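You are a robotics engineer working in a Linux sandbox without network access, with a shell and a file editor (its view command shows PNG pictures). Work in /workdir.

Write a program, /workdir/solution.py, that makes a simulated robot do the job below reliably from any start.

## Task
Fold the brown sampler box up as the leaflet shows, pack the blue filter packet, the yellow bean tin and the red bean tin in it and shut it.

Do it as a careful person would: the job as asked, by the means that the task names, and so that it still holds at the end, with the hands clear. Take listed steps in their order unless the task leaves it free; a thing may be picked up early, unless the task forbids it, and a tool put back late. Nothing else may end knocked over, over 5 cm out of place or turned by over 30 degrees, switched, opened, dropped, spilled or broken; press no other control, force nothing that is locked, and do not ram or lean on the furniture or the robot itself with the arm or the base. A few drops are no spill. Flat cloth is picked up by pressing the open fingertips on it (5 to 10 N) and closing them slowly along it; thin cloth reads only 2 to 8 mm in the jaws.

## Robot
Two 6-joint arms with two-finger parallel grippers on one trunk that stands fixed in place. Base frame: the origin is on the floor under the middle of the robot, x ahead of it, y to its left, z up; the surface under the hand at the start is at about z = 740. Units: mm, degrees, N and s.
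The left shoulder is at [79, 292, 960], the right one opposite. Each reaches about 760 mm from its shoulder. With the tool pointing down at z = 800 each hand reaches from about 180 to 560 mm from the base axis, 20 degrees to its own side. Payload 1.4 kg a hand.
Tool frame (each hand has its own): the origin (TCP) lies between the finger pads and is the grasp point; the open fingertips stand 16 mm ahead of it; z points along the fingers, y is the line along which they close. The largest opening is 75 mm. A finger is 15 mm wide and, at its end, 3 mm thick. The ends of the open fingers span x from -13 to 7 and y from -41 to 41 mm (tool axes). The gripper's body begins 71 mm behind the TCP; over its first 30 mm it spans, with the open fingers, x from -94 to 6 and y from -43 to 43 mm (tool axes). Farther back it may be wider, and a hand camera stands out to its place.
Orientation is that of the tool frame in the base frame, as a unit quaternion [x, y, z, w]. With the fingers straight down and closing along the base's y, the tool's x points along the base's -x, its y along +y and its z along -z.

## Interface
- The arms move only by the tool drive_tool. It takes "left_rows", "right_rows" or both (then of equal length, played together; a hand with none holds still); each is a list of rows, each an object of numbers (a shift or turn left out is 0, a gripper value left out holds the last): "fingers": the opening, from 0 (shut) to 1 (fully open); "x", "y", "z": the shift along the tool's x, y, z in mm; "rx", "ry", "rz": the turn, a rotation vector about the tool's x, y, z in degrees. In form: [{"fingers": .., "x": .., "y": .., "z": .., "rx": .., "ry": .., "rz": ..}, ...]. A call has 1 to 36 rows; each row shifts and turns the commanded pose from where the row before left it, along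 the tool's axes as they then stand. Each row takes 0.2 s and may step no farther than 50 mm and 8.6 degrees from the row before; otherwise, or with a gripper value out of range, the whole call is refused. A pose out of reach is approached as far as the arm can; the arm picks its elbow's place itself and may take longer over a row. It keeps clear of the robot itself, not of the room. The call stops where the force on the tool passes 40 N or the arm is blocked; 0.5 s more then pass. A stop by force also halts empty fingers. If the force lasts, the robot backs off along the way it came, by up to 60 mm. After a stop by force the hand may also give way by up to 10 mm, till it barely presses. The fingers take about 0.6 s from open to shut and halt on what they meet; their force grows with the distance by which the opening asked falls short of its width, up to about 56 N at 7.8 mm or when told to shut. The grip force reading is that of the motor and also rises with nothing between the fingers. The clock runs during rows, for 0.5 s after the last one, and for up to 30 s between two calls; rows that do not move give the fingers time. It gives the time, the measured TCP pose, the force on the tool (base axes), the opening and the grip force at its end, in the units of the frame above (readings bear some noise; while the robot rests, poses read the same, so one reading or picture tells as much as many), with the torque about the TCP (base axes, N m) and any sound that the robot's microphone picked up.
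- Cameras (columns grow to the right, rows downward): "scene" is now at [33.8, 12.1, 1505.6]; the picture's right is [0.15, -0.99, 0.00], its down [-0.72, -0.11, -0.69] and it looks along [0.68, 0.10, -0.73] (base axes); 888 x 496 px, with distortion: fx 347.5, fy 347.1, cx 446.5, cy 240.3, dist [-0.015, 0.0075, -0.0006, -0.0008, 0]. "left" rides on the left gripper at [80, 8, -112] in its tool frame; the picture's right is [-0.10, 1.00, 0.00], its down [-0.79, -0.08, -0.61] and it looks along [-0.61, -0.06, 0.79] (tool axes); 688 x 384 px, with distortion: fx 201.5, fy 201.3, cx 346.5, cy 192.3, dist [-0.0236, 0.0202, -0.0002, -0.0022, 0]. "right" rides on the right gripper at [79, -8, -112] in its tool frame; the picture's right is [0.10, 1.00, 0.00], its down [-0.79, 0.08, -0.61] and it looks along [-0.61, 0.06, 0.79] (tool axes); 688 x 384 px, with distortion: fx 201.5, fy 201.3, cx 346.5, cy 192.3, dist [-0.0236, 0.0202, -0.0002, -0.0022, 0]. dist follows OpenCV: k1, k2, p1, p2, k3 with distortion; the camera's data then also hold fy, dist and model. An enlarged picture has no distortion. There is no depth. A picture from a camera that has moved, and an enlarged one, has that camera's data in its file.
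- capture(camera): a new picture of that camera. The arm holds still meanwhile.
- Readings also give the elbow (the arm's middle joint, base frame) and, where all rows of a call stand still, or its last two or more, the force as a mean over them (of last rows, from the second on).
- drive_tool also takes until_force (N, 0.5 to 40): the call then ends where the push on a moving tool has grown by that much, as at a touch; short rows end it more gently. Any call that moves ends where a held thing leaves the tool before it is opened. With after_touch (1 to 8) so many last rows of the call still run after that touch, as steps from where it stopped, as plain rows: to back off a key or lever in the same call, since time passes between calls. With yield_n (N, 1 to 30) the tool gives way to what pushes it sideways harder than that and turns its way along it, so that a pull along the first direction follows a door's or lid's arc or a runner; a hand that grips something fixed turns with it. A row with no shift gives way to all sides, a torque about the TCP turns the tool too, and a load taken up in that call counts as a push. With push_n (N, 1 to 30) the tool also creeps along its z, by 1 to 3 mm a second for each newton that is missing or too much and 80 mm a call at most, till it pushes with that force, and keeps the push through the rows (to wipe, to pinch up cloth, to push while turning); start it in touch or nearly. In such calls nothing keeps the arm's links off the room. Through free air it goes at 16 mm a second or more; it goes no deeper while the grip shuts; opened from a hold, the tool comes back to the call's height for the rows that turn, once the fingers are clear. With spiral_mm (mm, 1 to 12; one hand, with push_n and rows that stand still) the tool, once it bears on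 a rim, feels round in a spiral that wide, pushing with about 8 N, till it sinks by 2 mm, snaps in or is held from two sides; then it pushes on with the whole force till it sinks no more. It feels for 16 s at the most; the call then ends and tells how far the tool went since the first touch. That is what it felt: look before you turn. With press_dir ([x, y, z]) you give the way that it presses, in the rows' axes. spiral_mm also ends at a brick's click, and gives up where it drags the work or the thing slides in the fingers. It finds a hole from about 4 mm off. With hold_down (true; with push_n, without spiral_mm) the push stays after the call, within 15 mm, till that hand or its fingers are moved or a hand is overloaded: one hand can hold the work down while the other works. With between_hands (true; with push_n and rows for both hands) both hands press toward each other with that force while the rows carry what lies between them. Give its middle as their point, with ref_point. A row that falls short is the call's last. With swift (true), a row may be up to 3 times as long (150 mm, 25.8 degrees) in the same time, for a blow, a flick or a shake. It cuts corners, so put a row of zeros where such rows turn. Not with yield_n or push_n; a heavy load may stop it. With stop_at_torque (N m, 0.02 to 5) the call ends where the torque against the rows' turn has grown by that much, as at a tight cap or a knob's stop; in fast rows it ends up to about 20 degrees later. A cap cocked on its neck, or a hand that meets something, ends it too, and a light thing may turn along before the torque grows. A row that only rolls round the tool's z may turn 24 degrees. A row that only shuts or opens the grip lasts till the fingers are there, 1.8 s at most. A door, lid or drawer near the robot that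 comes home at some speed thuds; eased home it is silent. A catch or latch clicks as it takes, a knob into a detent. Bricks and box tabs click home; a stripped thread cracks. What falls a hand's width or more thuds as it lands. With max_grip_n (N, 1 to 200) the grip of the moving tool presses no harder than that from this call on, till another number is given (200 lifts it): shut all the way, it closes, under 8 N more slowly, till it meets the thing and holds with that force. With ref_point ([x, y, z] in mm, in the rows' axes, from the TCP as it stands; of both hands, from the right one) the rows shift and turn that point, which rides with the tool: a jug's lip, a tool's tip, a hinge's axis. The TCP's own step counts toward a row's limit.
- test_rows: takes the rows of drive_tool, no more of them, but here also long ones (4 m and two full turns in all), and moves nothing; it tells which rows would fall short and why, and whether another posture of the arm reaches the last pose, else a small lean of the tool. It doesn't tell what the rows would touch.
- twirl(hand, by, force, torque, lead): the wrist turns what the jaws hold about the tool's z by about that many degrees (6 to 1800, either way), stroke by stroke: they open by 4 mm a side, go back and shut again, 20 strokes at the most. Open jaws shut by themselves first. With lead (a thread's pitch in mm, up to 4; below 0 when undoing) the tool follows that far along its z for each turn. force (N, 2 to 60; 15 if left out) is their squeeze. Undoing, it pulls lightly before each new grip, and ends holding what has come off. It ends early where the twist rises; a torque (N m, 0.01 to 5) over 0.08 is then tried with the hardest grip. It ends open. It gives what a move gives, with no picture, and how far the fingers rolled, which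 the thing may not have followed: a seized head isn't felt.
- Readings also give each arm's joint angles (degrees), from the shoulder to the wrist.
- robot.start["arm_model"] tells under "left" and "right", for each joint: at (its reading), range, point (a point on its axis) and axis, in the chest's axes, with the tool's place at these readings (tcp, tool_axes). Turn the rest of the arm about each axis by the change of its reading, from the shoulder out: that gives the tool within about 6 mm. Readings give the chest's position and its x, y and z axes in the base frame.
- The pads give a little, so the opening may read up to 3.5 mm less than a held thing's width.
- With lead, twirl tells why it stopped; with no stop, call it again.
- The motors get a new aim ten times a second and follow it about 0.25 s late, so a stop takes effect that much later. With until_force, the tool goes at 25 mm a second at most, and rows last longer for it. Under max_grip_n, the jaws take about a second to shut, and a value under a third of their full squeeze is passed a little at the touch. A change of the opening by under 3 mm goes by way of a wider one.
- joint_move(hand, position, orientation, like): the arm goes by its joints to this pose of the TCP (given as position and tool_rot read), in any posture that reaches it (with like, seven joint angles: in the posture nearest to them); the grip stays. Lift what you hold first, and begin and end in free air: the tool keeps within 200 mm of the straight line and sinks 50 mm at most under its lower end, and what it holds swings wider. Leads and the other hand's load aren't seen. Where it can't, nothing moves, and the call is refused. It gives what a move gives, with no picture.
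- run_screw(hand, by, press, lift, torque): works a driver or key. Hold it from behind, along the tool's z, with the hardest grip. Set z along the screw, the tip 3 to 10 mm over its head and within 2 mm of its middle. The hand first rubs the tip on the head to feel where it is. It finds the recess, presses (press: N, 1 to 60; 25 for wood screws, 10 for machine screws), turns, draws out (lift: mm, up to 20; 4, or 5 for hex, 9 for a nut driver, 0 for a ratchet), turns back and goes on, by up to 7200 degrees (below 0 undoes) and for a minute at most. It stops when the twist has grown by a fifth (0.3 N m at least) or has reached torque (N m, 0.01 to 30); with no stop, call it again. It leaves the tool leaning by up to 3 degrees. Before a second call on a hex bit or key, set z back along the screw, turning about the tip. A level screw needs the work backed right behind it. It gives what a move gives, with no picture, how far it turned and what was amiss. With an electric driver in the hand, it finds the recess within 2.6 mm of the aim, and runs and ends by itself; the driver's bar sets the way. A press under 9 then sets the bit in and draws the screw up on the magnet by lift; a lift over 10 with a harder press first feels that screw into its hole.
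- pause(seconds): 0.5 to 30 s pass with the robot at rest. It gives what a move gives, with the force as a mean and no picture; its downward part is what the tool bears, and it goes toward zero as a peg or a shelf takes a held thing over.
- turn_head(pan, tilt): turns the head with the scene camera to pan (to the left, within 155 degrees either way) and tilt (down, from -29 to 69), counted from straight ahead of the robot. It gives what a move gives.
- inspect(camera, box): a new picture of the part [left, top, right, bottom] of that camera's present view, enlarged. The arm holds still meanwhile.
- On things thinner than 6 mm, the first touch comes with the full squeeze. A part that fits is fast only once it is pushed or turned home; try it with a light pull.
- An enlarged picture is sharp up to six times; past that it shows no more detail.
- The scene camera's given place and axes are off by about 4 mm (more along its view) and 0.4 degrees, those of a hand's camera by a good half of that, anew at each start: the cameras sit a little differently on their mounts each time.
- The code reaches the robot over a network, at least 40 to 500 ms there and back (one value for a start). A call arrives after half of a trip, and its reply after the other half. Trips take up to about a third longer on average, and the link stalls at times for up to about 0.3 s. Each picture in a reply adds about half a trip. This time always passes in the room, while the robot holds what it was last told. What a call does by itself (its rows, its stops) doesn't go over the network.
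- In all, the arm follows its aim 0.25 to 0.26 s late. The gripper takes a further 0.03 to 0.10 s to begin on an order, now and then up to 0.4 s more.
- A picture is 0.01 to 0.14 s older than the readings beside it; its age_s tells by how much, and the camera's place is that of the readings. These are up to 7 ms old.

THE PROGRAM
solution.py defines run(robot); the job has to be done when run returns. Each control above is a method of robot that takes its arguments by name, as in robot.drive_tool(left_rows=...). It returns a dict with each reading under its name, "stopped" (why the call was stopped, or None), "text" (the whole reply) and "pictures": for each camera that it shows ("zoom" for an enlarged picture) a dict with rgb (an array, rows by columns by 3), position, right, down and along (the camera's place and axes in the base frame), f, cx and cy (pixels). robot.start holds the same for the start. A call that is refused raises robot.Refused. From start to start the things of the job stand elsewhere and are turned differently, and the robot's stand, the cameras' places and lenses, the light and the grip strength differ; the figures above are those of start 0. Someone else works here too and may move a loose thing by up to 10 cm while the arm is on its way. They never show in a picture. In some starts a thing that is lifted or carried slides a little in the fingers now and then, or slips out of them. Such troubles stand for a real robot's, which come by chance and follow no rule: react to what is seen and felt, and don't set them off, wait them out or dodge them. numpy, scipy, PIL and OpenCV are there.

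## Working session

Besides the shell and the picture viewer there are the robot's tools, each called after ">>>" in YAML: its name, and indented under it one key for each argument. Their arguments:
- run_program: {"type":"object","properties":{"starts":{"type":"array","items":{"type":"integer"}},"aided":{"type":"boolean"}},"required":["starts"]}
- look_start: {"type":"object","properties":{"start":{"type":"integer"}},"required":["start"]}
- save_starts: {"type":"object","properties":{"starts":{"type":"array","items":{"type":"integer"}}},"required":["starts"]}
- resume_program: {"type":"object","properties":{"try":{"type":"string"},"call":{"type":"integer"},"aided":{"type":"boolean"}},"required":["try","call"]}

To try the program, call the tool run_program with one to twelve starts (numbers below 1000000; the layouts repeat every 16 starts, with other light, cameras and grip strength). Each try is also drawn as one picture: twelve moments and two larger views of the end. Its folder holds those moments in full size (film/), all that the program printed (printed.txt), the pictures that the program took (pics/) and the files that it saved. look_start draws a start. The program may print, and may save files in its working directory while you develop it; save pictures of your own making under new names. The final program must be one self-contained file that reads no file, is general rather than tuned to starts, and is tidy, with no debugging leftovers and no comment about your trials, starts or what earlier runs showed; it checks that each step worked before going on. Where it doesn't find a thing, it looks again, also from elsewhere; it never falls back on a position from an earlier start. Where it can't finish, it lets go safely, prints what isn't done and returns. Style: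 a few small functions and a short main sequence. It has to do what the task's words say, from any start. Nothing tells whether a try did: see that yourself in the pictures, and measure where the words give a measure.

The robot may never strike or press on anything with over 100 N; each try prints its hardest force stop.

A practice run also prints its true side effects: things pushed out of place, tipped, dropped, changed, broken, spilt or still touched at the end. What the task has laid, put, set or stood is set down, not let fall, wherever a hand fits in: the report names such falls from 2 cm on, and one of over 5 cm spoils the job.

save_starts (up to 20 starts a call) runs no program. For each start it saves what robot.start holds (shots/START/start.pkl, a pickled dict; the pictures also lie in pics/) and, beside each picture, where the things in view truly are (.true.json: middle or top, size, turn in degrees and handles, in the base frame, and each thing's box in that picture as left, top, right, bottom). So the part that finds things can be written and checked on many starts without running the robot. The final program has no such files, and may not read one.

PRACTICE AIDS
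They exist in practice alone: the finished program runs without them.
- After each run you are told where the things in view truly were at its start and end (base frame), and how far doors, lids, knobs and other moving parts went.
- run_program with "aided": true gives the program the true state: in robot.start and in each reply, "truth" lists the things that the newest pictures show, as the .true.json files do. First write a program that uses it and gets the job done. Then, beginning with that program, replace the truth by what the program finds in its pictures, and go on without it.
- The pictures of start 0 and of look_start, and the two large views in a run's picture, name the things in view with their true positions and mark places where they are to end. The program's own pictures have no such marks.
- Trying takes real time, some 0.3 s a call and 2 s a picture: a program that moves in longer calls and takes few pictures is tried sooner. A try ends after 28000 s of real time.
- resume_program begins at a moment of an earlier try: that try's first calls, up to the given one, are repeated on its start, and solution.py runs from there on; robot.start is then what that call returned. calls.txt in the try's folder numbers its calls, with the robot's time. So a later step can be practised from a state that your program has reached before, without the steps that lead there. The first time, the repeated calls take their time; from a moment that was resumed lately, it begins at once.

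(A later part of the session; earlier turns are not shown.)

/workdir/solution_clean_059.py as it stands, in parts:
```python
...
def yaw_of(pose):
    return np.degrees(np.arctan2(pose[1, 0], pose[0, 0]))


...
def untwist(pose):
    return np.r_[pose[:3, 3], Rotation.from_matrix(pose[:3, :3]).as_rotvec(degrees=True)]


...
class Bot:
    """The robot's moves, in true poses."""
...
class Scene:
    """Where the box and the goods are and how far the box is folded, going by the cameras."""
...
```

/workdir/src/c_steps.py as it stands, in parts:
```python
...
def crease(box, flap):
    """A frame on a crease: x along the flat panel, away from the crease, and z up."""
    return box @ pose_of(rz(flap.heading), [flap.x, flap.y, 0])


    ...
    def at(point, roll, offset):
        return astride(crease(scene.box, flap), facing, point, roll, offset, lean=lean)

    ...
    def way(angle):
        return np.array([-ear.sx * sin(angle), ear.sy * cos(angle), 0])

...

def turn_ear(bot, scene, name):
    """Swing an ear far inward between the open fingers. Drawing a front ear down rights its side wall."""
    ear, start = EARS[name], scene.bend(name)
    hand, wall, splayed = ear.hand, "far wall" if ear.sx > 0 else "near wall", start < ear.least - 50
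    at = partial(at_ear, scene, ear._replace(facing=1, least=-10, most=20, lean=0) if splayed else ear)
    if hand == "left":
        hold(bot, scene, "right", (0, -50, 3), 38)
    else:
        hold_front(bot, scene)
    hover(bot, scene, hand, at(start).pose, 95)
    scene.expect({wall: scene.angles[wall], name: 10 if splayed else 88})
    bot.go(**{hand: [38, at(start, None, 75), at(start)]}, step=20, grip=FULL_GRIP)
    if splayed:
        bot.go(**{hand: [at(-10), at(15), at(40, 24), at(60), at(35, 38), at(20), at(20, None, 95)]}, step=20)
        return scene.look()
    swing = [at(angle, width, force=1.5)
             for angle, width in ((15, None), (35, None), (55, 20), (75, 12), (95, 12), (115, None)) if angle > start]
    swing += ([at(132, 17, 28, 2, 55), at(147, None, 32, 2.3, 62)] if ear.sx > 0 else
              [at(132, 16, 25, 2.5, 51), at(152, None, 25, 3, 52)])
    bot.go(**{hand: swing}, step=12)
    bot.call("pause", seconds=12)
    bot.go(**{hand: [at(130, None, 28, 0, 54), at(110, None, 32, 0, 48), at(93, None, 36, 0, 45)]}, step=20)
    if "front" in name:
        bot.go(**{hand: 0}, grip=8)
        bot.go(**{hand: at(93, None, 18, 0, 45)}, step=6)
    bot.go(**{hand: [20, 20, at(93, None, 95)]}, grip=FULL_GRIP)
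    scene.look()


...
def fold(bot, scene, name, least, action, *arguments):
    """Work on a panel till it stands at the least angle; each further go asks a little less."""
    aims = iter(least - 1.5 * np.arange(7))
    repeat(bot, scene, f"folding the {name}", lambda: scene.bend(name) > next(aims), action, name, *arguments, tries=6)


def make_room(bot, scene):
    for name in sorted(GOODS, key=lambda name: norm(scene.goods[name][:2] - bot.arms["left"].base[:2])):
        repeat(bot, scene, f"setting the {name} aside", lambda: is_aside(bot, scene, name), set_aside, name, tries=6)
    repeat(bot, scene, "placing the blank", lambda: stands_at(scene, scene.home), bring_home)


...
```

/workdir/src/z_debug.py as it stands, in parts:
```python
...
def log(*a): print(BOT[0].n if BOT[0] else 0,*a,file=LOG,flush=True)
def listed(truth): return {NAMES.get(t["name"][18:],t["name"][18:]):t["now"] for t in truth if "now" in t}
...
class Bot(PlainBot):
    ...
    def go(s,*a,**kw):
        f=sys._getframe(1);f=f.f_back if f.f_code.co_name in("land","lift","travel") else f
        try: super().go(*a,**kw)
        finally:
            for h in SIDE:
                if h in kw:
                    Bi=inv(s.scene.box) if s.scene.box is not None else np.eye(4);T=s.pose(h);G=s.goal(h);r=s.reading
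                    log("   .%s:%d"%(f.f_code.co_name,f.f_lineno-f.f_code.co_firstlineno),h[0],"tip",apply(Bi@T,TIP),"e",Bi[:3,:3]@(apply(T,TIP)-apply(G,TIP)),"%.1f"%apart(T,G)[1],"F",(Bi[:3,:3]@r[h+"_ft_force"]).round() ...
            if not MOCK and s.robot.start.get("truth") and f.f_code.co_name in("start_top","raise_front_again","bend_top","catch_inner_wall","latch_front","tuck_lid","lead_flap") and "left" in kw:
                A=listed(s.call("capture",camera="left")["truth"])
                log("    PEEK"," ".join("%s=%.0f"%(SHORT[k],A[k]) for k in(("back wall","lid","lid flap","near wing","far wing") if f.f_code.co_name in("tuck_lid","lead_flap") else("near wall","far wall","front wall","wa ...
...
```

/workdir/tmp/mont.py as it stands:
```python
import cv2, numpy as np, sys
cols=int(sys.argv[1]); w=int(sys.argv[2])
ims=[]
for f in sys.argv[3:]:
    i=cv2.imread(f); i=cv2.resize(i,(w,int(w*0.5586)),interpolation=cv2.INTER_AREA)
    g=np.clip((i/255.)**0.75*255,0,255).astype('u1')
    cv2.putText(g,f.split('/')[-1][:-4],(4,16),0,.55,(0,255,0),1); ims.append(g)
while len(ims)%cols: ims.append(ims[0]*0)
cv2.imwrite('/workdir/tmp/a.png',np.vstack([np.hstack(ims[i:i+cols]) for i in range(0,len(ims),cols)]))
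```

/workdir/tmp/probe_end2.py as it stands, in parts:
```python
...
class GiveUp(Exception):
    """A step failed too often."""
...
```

View /workdir/tmp/f151.png

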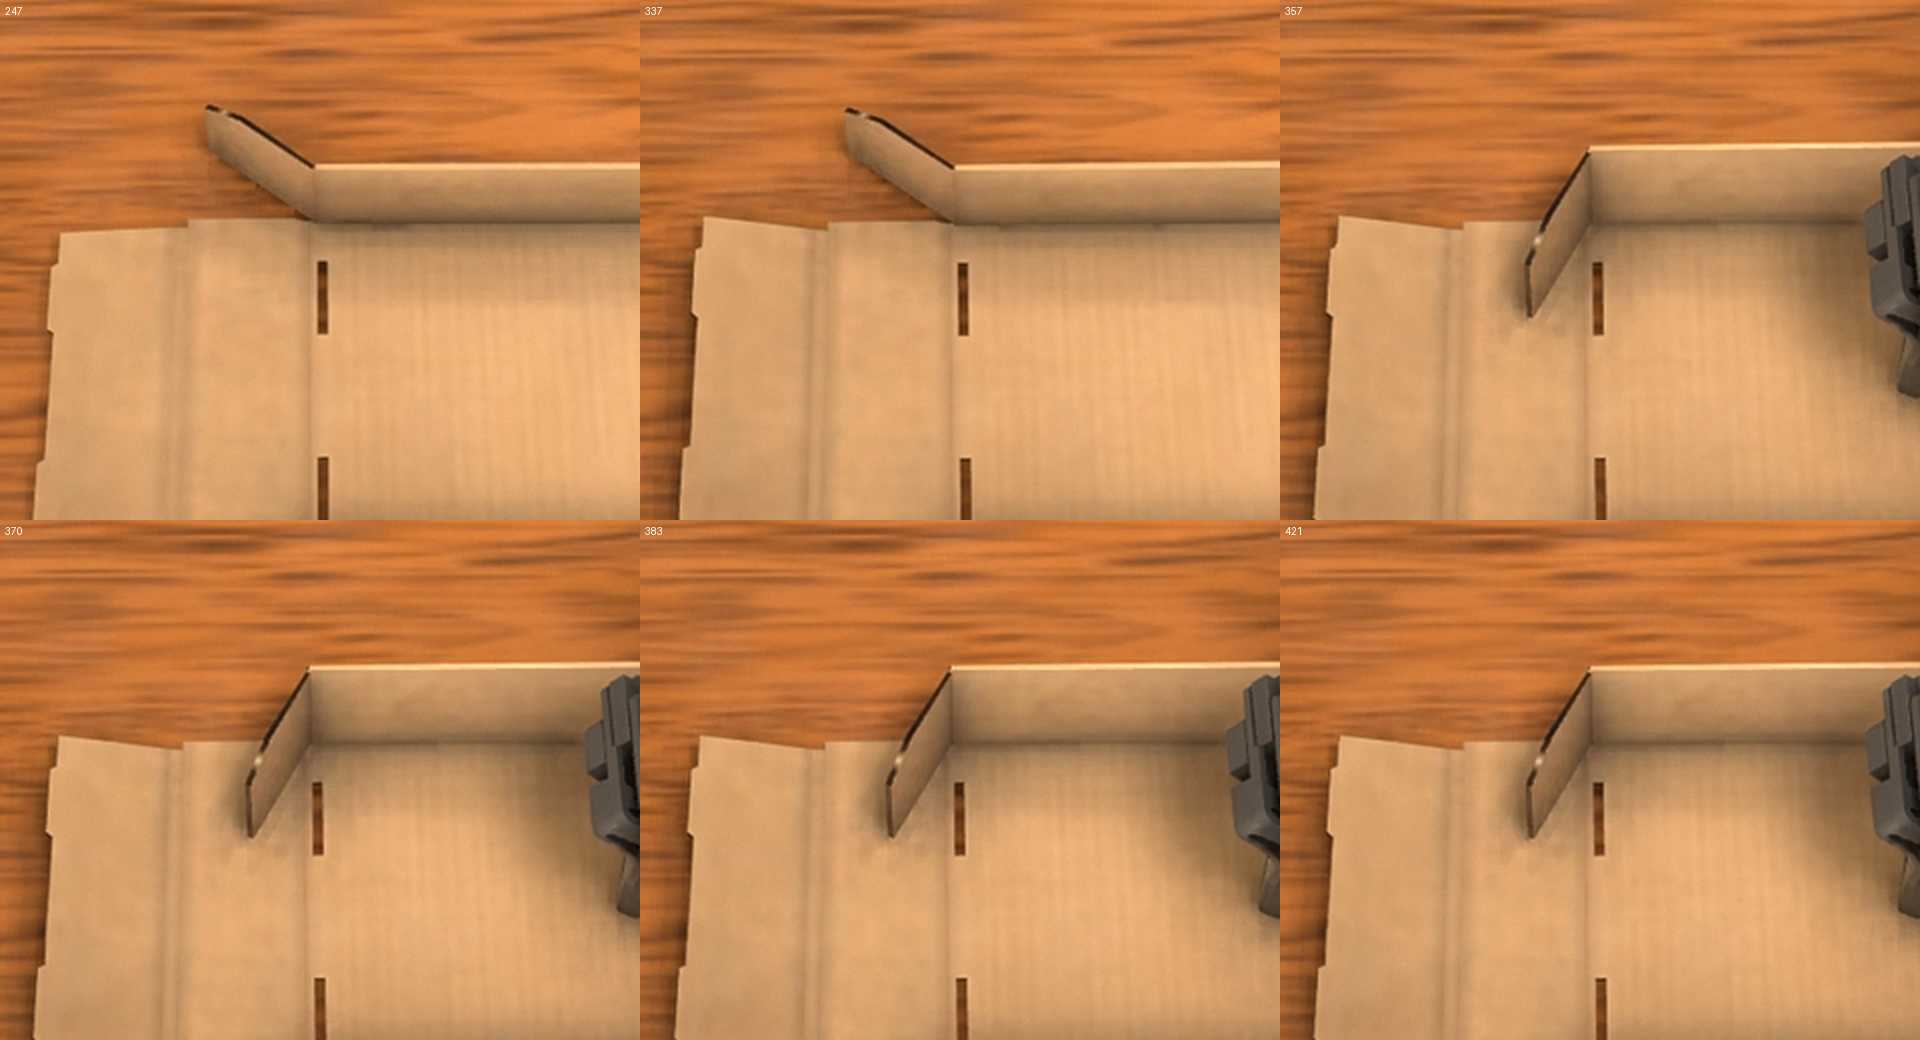

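```bash
cd /workdir && for r in 055 056 057 058; do python3 summ.py $r | awk '{printf "%s ", $1; for(i=2;i<=NF;i++) if ($i ~ /^(ffe|nfe|nbe|fbe|\^I)/) printf "%s ", $i; print ""}'; done; grep -n -A14 "STEP folding the far front ear 0" runs/058_start109/log.txt | cut -c1-200; grep -h "CAL" runs/057*/log.txt | cut -c1-150
```

```text
start48 ^I4 ^I11 ^I14 ^I18 ^I21 ffe=88 nfe=87 nbe=84 fbe=94 
start49 ^I5 ^I11 ^I19 ^I24 ffe=90 nfe=5 nfe=87 nbe=5 nbe=72 nbe=89 fbe=95 
start50 ^I6 ^I13 ^I18 ^I25 ffe=87 nfe=5 nfe=88 nbe=80 nbe=84 fbe=95 
start51 ^I8 ^I15 ^I19 ffe=88 nfe=5 nfe=87 nbe=5 nbe=83 fbe=93 
start52 ^I7 ^I12 ^I19 ffe=87 nfe=7 nfe=89 
start53 ^I6 ^I12 ^I15 ^I19 ffe=88 nfe=4 nfe=88 nbe=85 fbe=94 
start54 ^I7 ^I13 ^I17 ^I23 ffe=89 nfe=5 nfe=88 
start56 ^I7 ^I15 ^I20 ffe=85 nfe=5 nfe=84 nbe=8 nbe=74 nbe=90 fbe=96 
start57 ^I4 ^I9 ^I10 ^I13 ^I15 ^I16 ^I19 ffe=88 nfe=4 nfe=87 nbe=88 fbe=94 
start58 ^I6 ^I11 ^I16 ^I23 ffe=89 nfe=4 nfe=83 nbe=73 nbe=87 fbe=95 
start59 
start60 ^I3 ^I6 ^I11 ^I16 ^I19 ffe=88 nfe=5 nfe=88 nbe=6 nbe=82 fbe=94 
start61 ^I7 ^I15 ^I21 ffe=87 nfe=5 nfe=88 nbe=5 nbe=71 nbe=87 fbe=93 
start62 ^I6 ^I12 ^I15 ^I18 ^I25 ffe=88 nfe=5 nfe=87 nbe=82 nbe=86 fbe=94 
start63 ^I5 ^I9 ^I13 ^I16 ^I19 ^I25 ffe=88 nfe=4 nfe=88 nbe=71 nbe=87 fbe=90 
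start64 ^I8 ^I14 ^I20 ffe=88 nfe=5 nfe=90 nbe=7 nbe=83 fbe=94 
start65 ^I5 ^I14 ^I17 ^I20 ffe=86 nfe=4 nfe=89 nbe=83 nbe=88 fbe=94 
start66 ^I6 ^I12 ^I16 ^I20 ffe=87 nfe=5 nfe=88 nbe=5 nbe=80 nbe=84 fbe=91 
start67 ^I7 ^I10 ^I15 ^I16 ^I19 ^I21 ffe=87 nfe=5 nfe=88 nbe=81 nbe=85 fbe=94 
start68 ^I8 ^I14 ^I20 ffe=88 nfe=5 nfe=88 nbe=5 nbe=85 fbe=93 
start69 ^I7 ^I12 ^I16 ^I20 ffe=88 nfe=5 nfe=88 nbe=85 fbe=93 
start70 ^I7 ^I12 ^I19 ^I26 ffe=88 nfe=5 nfe=88 nbe=10 nbe=80 nbe=84 fbe=94 
start75 ^I2 ^I7 ^I13 ^I19 ^I22 ffe=86 nfe=88 nbe=82 nbe=85 fbe=93 
start91 ^I7 ^I15 ^I21 ffe=88 nfe=5 nfe=88 nbe=5 nbe=80 nbe=87 fbe=94 
start96 ^I6 ^I14 ^I21 ffe=87 nfe=5 nfe=88 nbe=69 nbe=87 fbe=94 
start97 ^I5 ^I14 ^I18 ^I29 ffe=90 nfe=6 nfe=82 nbe=5 nbe=84 fbe=94 
start98 ^I6 ^I12 ^I16 ^I30 ffe=86 nfe=4 nfe=88 nbe=81 nbe=83 fbe=94 
start99 ^I7 ^I16 ^I20 ffe=90 nfe=5 nfe=88 nbe=5 nbe=77 nbe=86 fbe=95 
start100 ^I3 ^I11 ^I18 ^I20 ffe=87 nfe=3 nfe=89 nbe=84 fbe=93 
start101 ^I7 ^I13 ^I16 ^I20 ffe=87 nfe=4 nfe=88 nbe=85 fbe=94 
start102 ^I7 ^I13 ^I19 ffe=88 nfe=5 nfe=88 nbe=76 nbe=89 fbe=93 
start104 ^I5 ^I12 ^I19 ^I28!((left ffe=84 nfe=5 nfe=88 nbe=88 fbe=93 
start105 ^I6 ^I9 ^I11 ^I12 ^I14 ^I14 ^I16 ^I22 ffe=88 nfe=5 nfe=88 nbe=81 nbe=90 fbe=94 
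start106 ^I6 ^I11 ^I14 ^I19 ffe=88 nfe=5 nfe=87 nbe=5 nbe=85 fbe=94 
start107 ^I8 ^I15 ^I20 ffe=90 nfe=5 nfe=86 nbe=5 nbe=83 fbe=94 
start108 ^I4 ^I12 ^I23!((left ffe=-6 ffe=88 nfe=5 nfe=81 nbe=6 nbe=88 fbe=95 
start109 ^I7 ^I13 ^I20 ffe=88 nfe=5 nfe=88 nbe=83 nbe=84 fbe=95 
start110 ^I3 ^I11 ^I12 ^I14 ^I16 ^I18 ^I19 ^I25 ffe=86 nfe=4 nfe=88 nbe=85 fbe=95 
start111 ^I6 ^I10 ^I12 ^I15 ^I17 ^I20 ffe=86 nfe=4 nfe=88 nbe=80 nbe=84 fbe=93 
start112 ^I7 ^I15 ^I20 ffe=88 nfe=4 nfe=91 nbe=86 fbe=93 
start116 ^I1 ^I6 ^I11 ^I16 ^I20 ffe=88 nfe=5 nfe=88 nbe=5 nbe=82 fbe=93 
start120 ^I7 ^I13 ^I19 ^I30!((left ffe=86 nfe=5 nfe=82 nbe=5 nbe=86 fbe=95 
start124 ^I7 ^I11 ^I17 ^I23 ffe=89 nfe=5 nfe=87 nbe=84 fbe=95 
220:251 STEP folding the far front ear 0 t 414 real 799 cpu 55
221-253    .press_on:5 r tip [  0.1 -44.4  14.8] e [0.1 0.  1.5] 0.3 F [-2 -1  1] w 0.1 g 39.5
222-254    .press_on:6 r tip [ -0.5 -44.    5.6] e [-0.5  0.5  1.2] 0.2 F [-2  0  2] w 0.1 g 39.3
223-255    .press_on:6 r tip [ -0.5 -43.4   4.4] e [-0.5  1.1  2.1] 0.2 F [ 1 -1  4] w 0.1 g 39.6
224-256    .press_on:6 r tip [  0.3 -43.    4.8] e [0.3 1.5 4.5] 0.2 F [-1 -1  8] w 0.1 g 39.7
225-257    .press_on:7 r tip [  0.4 -44.9   4. ] e [ 0.4 -0.4 -0.8] 0.4 F [-2  0 19] w 0.1 g 40.1
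226-259   LOC q 0.80 moved 0.1 err [-1.8 -0.8  0.1]
227-260    .turn_ear:11 l tip [116.4 129.   27.3] e [0.  0.7 2.3] 0.2 F [ 0 -2  2] w 37.5 g 0.1
228-261    .turn_ear:19 l tip [59.9 30.5 33.6] e [ 7.2 -5.7  1.6] 2.3 F [ 4 -5  0] w 17.1 g 0.3
229-263    .turn_ear:21 l tip [41.2 87.4 34.3] e [-0.4  1.5 -1.7] 0.3 F [-2  2 -1] w 17.1 g 0.0
230-264    .turn_ear:23 l tip [39.6 89.5 33.8] e [-2.   3.7 -2.2] 0.9 F [-5  3  0] w 2.7 g 11.9
231-265    .turn_ear:24 l tip [36.6 89.2 27.7] e [-4.9  3.4  9.7] 1.0 F [ 0 -1 12] w 2.8 g 9.2
232-266    .turn_ear:25 l tip [35.  85.  92.5] e [-1.6 -0.5 -2.5] 0.3 F [ 3 -2  0] w 19.8 g 0.0
233-267    .travel:3 l tip [ 35.2  84.2 107.6] e [-1.4 -1.4 -2.4] 0.3 F [ 0 -1 -2] w 19.8 g 0.1
234-269   SEE T=3 I=17 nw=93 nfe=-36 nbe=-37 fw=92 ffe=88 fbe=-36 | q 0.86 true fw 92 ffe 88 | [378.9 -97.6] 0 moved [-0.1 -0.  -0.1] err [-1.8 -0.8  0. ]
31 CAL left [  0.2  -1.   -1.3   1.5   1.6   3.1  -0.1   8.7 -10.9   3.1  -1.5  -1.5  -0.2  -0.2  -0. ] 0.53
57 CAL right [  0.4  -0.9  -0.2  -5.2   1.9   2.3 -22.5  10.4  -2.5  -2.3   1.8  -2.9  -0.2  -0.2   0. ] 0.60
31 CAL left [-0.3 -0.6  0.1  1.3  0.   0.2  6.2  3.7 -5.   2.1  0.8 -3.9  0.1 -0.1 -0. ] 0.56
57 CAL right [ 0.2 -0.9  0.5  2.1  1.  -0.6 13.   9.3 -4.8 -0.1  0.9 -1.4 -0.1 -0.  -0. ] 0.52
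31 CAL left [-0.9 -0.4 -0.6 -0.6 -1.   1.  -2.7  4.  -7.6  2.3 -3.7 -1.8 -0.  -0.2  0. ] 0.61
57 CAL right [-0.1 -0.3  1.2 -1.8 -0.5  1.4  4.3  0.3  2.5  0.4  0.8 -1.  -0.  -0.3  0. ] 0.60
31 CAL left [ -0.2  -1.2  -0.4   4.5   0.4  -1.   17.4   0.  -11.7  -0.8   1.8  -1.5   0.1  -0.    0. ] 0.58
57 CAL right [-0.1 -0.6  0.4 -1.1 -1.9  0.2  3.3 -4.3 -2.5 -0.1  1.7 -6.2 -0.  -0.1 -0. ] 0.61
31 CAL left [ 0.8 -1.2  1.1 -3.1  2.2 -2.8 -6.2 -5.3 -0.3  2.9  2.  -0.5  0.4 -0.2  0. ] 0.47
57 CAL right [ -0.1  -0.    1.3  -4.6   1.1   1.8 -12.8   3.4   5.4  -0.3   1.6  -1.   -0.   -0.1   0. ] 0.57
31 CAL left [ 0.2 -1.6  0.6 -0.4 -0.6  0.2  4.2  1.1 -7.  -2.8 -0.1 -2.  -0.2 -0.4 -0. ] 0.54
57 CAL right [-0.4 -1.6  0.5 -3.2  1.1 -0.8 -9.4  5.4 -3.9 -2.2  0.6  0.6  0.1  0.1 -0. ] 0.51
31 CAL left [-0.4 -1.1  0.7 -1.9 -1.3 -2.2 -0.2  0.9 -2.1 -0.4 -1.2  0.9  0.1 -0.3  0. ] 0.56
57 CAL right [-0.3 -0.7 -0.2 -2.3 -0.8 -0.5 -8.2  0.6 -2.4 -1.1 -1.9 -0.1 -0.  -0.1  0. ] 0.55
31 CAL left [  0.6  -1.   -0.3   4.5   1.8   4.4  17.8   5.4 -11.4   0.8  -0.7   0.2   0.2  -0.4  -0. ] 0.62
57 CAL right [-0.6 -1.   0.3 -0.5 -2.1  0.5  0.1  0.  -3.8 -1.   2.2 -2.1  0.  -0.  -0. ] 0.58
31 CAL left [ 0.1 -1.2  0.2 -0.3  1.8  2.2  1.6  3.5 -5.6 -0.1  3.8 -1.8 -0.  -0.3 -0.1] 0.48
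57 CAL right [ 0.6 -0.7 -0.2  0.9  0.5  4.3  8.5  0.6 -5.1 -0.8  0.3  2.1 -0.1  0.1  0. ] 0.59
31 CAL left [ 0.2 -1.1  0.5  0.8  2.1 -0.7  0.9 -0.8 -6.2  4.1 -0.  -5.6  0.1  0.   0. ] 0.62
57 CAL right [ 0.7 -0.2  0.4 -1.3  2.9 -1.  -4.7  6.6  0.8 -4.9  1.7  2.7 -0.  -0.1 -0. ] 0.62
31 CAL left [ 0.1 -0.9  0.3  1.4  1.  -0.6  4.  -8.2 -6.8 -0.8  0.6 -1.2 -0.  -0.4  0. ] 0.53
57 CAL right [-0.  -1.1 -0.1 -0.4  0.9 -2.3 -3.8 -0.4 -4.2 -2.   0.1 -1.3 -0.1  0.  -0. ] 0.60
31 CAL left [ 0.3 -1.2 -0.1  0.3  1.4  0.6  3.4 -3.5 -9.3  3.3 -1.6 -2.8 -0.1 -0.2  0. ] 0.61
57 CAL right [ -0.4  -0.8  -0.1  -3.    0.1   0.6 -11.7  -0.6  -0.3   0.5   2.5  -2.4  -0.2  -0.1  -0. ] 0.65
```

```bash
cd /workdir && cat mk.py; ls src runs/062_start151/film; cat src/z_hooks.py | head -70; cat runs/062_start151/pics/0{08,10}_left.json 2>/dev/null; ls runs/062_start151/pics/*.png | sort -V | head -60 | xargs -n1 basename | tr '\n' ' '; nproc
```

```text
import sys
open("solution.py","w").write("\n".join(open("src/"+f+".py").read().rstrip("\n")+"\n\n" for f in sys.argv[1:] or "a_arm b_model b_sight b_scene c_steps".split()).rstrip("\n")+"\n")
runs/062_start151/film:
00_0s.png
01_30s.png
02_57s.png
03_92s.png
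04_130s.png
05_164s.png
06_232s.png
07_303s.png
08_423s.png
09_579s.png
10_644s.png
11_718s.png

src:
a_arm.py
b_model.py
b_scene.py
b_sight.py
b_truth.py
c_steps.py
z_debug.py
z_hooks.py

plain_lead=lead_flap;LEADS=[0]
def lead_flap(bot,scene,shift):
    LEADS[0]+=1
    if LEADS[0]==1: log("HOOK high finger");shift=np.add(shift,[0,0,19])
    return plain_lead(bot,scene,shift)
{"position": [310.3, 66.9, 923.8], "right": [0.5925, 0.5701, -0.5691], "down": [0.7566, -0.1511, 0.6362], "along": [0.2767, -0.8075, -0.521], "f": 201.5, "cx": 346.5, "cy": 192.3, "fy": 201.3, "dist": [-0.0236, 0.0202, -0.0002, -0.0022, 0], "model": "radial", "age_s": 0.034}000_left.png 000_right.png 000_scene.png 003_scene.png 004_zoom.png 005_scene.png 007_left.png 010_left.png 012_left.png 015_left.png 017_left.png 020_left.png 022_left.png 025_left.png 027_left.png 030_left.png 032_left.png 035_left.png 038_zoom.png 040_right.png 043_right.png 045_right.png 048_right.png 050_right.png 053_right.png 055_right.png 058_right.png 060_right.png 063_right.png 065_right.png 067_right.png 070_zoom.png 071_scene.png 074_left.png 077_left.png 086_left.png 089_left.png 091_left.png 100_left.png 104_left.png 106_left.png 115_left.png 119_zoom.png 132_zoom.png 135_zoom.png 147_zoom.png 150_zoom.png 160_zoom.png 162_zoom.png 170_zoom.png 189_zoom.png 191_zoom.png 205_zoom.png 207_zoom.png 220_zoom.png 223_zoom.png 230_zoom.png 247_zoom.png 249_zoom.png 262_zoom.png 2
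```

>>> save_starts:
  starts: [151]

```text
shots/151: start.pkl, pics/000_scene.true.json, pics/000_right.true.json, pics/000_left.true.json
```

```bash
cd /workdir && cat > tmp/recal.py <<'E'
import sys,pickle,json,glob,numpy as np
from PIL import Image
sys.path.insert(0,'.')
import solution_clean_059 as S
from solution_clean_059 import *
np.set_printoptions(precision=1,suppress=True,linewidth=200)
d='runs/062_start151/pics/'
def load(f):
    p=json.load(open(f[:-3]+'json'));p['rgb']=np.array(Image.open(f).convert('RGB'));return p
fs=[f for f in sorted(glob.glob(d+'*.png')) if '/000_' not in f]
start=pickle.load(open('shots/151/start.pkl','rb'))
print({k:start[k] for k in('left_position','right_position')},start['pictures']['scene']['position'])
class R: pass
r=R();r.start=start
bot=Bot(r);bot.go=lambda **k:None
def call(control,**k):
    if control=='turn_head': return
    f=fs.pop(0);return dict(pictures={('zoom' if control=='inspect' else k['camera']):load(f)})
bot.call=call
ls=S.least_squares
def spy(f,x,**k):
    o=ls(f,x,**k);m=o.fun[:-15].reshape(-1,6);print(len(m),norm(m[:,:3],axis=1),norm(m[:,3:],axis=1),o.x);return o
S.least_squares=spy
sc=Scene(bot);print(sc.box[:3,3],yaw_of(sc.box),untwist(sc.lens),sc.near,sc.far,sc.home[:3,3])
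E
python3 tmp/recal.py; python3 tmp/mont.py 2 900 runs/062_start151/film/{09_579s,10_644s}.png
```

```text
{'left_position': [273.9, 441.6, 988.9], 'right_position': [349.9, -183.2, 952.0]} [  14.8  -14.9 1484.2]
6 [1.5 1.4 4.4 2.4 0.6 2.1] [1.  3.3 0.9 1.5 1.3 1.2] [ -0.2  -0.4  -0.3  -4.    1.1   3.1 -17.7  -1.9  -0.5   0.9   0.   -0.8   0.1  -0.1  -0. ]
12 [0.7 1.8 1.3 3.4 1.9 4.9 1.2 2.4 3.  1.  1.6 2. ] [2.8 1.9 3.6 1.5 4.5 1.2 0.7 1.4 2.7 1.5 3.  2.5] [  0.1  -0.5  -0.7  -3.3   1.    3.2 -15.5  -1.   -4.1   0.8   0.2  -1.4   0.1  -0.2  -0. ]
12 [0.8 1.7 1.2 3.4 1.7 4.7 1.2 2.3 3.6 1.  1.6 1.9] [2.8 2.1 3.6 1.5 4.4 1.1 0.6 1.4 3.  1.4 3.  2.5] [  0.1  -0.6  -0.7  -3.3   1.    3.2 -15.4  -1.1  -4.6   0.7   0.2  -1.5   0.1  -0.2  -0. ]
12 [1.2 0.7 1.5 1.8 2.9 0.8 1.5 3.3 2.6 1.9 2.8 1. ] [1.6 1.2 2.3 0.5 1.8 3.5 1.2 2.7 2.2 2.2 3.5 3.3] [ 0.4 -0.8  0.  -1.2  1.8 -2.4 -2.3  0.3 -3.3  1.3  3.4 -3.5 -0.2 -0.3 -0.1]
12 [1.3 0.6 1.3 1.7 2.9 0.7 1.3 3.1 2.  1.7 2.6 1.4] [1.6 1.3 2.4 0.6 1.9 3.4 0.9 2.5 1.2 2.6 3.3 3.7] [ 0.4 -1.  -0.1 -0.9  1.7 -2.4 -2.3  0.2 -4.9  1.1  3.5 -3.6 -0.2 -0.3 -0.1]
12 [1.3 0.6 1.7 1.8 2.9 0.8 1.4 3.  2.5 1.7 2.6 1.7] [1.7 1.4 2.6 0.6 1.8 3.3 1.1 2.6 1.6 2.5 3.2 3.6] [ 0.4 -1.  -0.2 -0.9  1.7 -2.4 -2.4  0.2 -5.2  1.1  3.6 -3.7 -0.2 -0.3 -0.1]
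[ 453.5 -243.7  740. ] -16.657481642817057 [ 5.7 11.4  5.4  0.6 -0.4  0.2] 253 622 [385. -95. 740.]
```

```bash
cd /workdir && cp -r src src_062 && python3 - <<'E'
p='src/c_steps.py';s=open(p).read()
def rep(a,b):
    global s
    assert s.count(a)==1,a
    s=s.replace(a,b)
rep('def turn_ear(bot, scene, name):','def turn_ear(bot, scene, name, insets):')
rep('''    swing += ([at(132, 17, 28, 2, 55), at(147, None, 32, 2.3, 62)] if ear.sx > 0 else
              [at(132, 16, 25, 2.5, 51), at(152, None, 25, 3, 52)])
''','''    inset = next(insets)
    swing += ([at(132, 17, 28, 2, 55 - inset), at(147, None, 32, 2.3, 62 - inset)] if ear.sx > 0 else
              [at(132, 16, 25, 2.5, 51 - inset), at(152, None, 25, 3, 52 - inset)])
''')
rep('''def make_room(bot, scene):''','''def fold_ear(bot, scene, name, least):
    """Turn an ear in. It may slip off the fingers, so further goes take it at other distances from its crease."""
    fold(bot, scene, name, least, turn_ear, iter((0, 6, 11, 3, -4, 8) if "far" in name else (0, 0, 4, -4, 7, 2)))


def make_room(bot, scene):''')
import re
s=re.sub(r'fold\(bot, scene, ("\w+ \w+ ear"), (\d+), turn_ear\)',r'fold_ear(bot, scene, \1, \2)',s)
open(p,'w').write(s)
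E
cat > src/z_hooks.py <<'E'
DebugBot=Bot
class Bot(DebugBot):
    def go(s,*a,**kw):
        f=sys._getframe(1)
        if f.f_code.co_name=="turn_ear" and "far" in f.f_locals["name"] and kw.get("step")==12:
            hand,name=f.f_locals["hand"],f.f_locals["name"];way=kw[hand]
            log("  INSET",f.f_locals["inset"])
            for part in (way[:-2],way[-2:-1],way[-1:]):
                if part: DebugBot.go(s,**{hand:part},step=12)
                A=listed(s.call("capture",camera=hand)["truth"])
                log("    PEEK",{k:A[k] for k in(name,"far wall") if k in A})
            return
        DebugBot.go(s,*a,**kw)
plain_ear=fold_ear
def fold_ear(bot,scene,name,least):
    if "far" in name and norm(np.array(bot.robot.start["pictures"]["scene"]["position"])-[14.8,-14.9,1484.2])>0.3:
        log("HOOK ear slip");return fold(bot,scene,name,least,turn_ear,iter((-8,6,11,3,-4,8)))
    plain_ear(bot,scene,name,least)
def fold_lid(bot,scene): raise GiveUp("TEST END")
E
sed -i 's/f=sys._getframe(1);f=f.f_back if f.f_code.co_name in("land","lift","travel") else f/f=sys._getframe(1)\n        while f.f_code.co_name in("go","land","lift","travel"): f=f.f_back/' src/z_debug.py
python3 mk.py a_arm b_model b_sight b_scene c_steps z_debug z_hooks && python3 mock.py 9 | tail -12; grep -c PEEK tmp/mock/log.txt
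```

```text
START 9
Not done: TEST END, and all that comes after it
  t 618 calls 334
6
```

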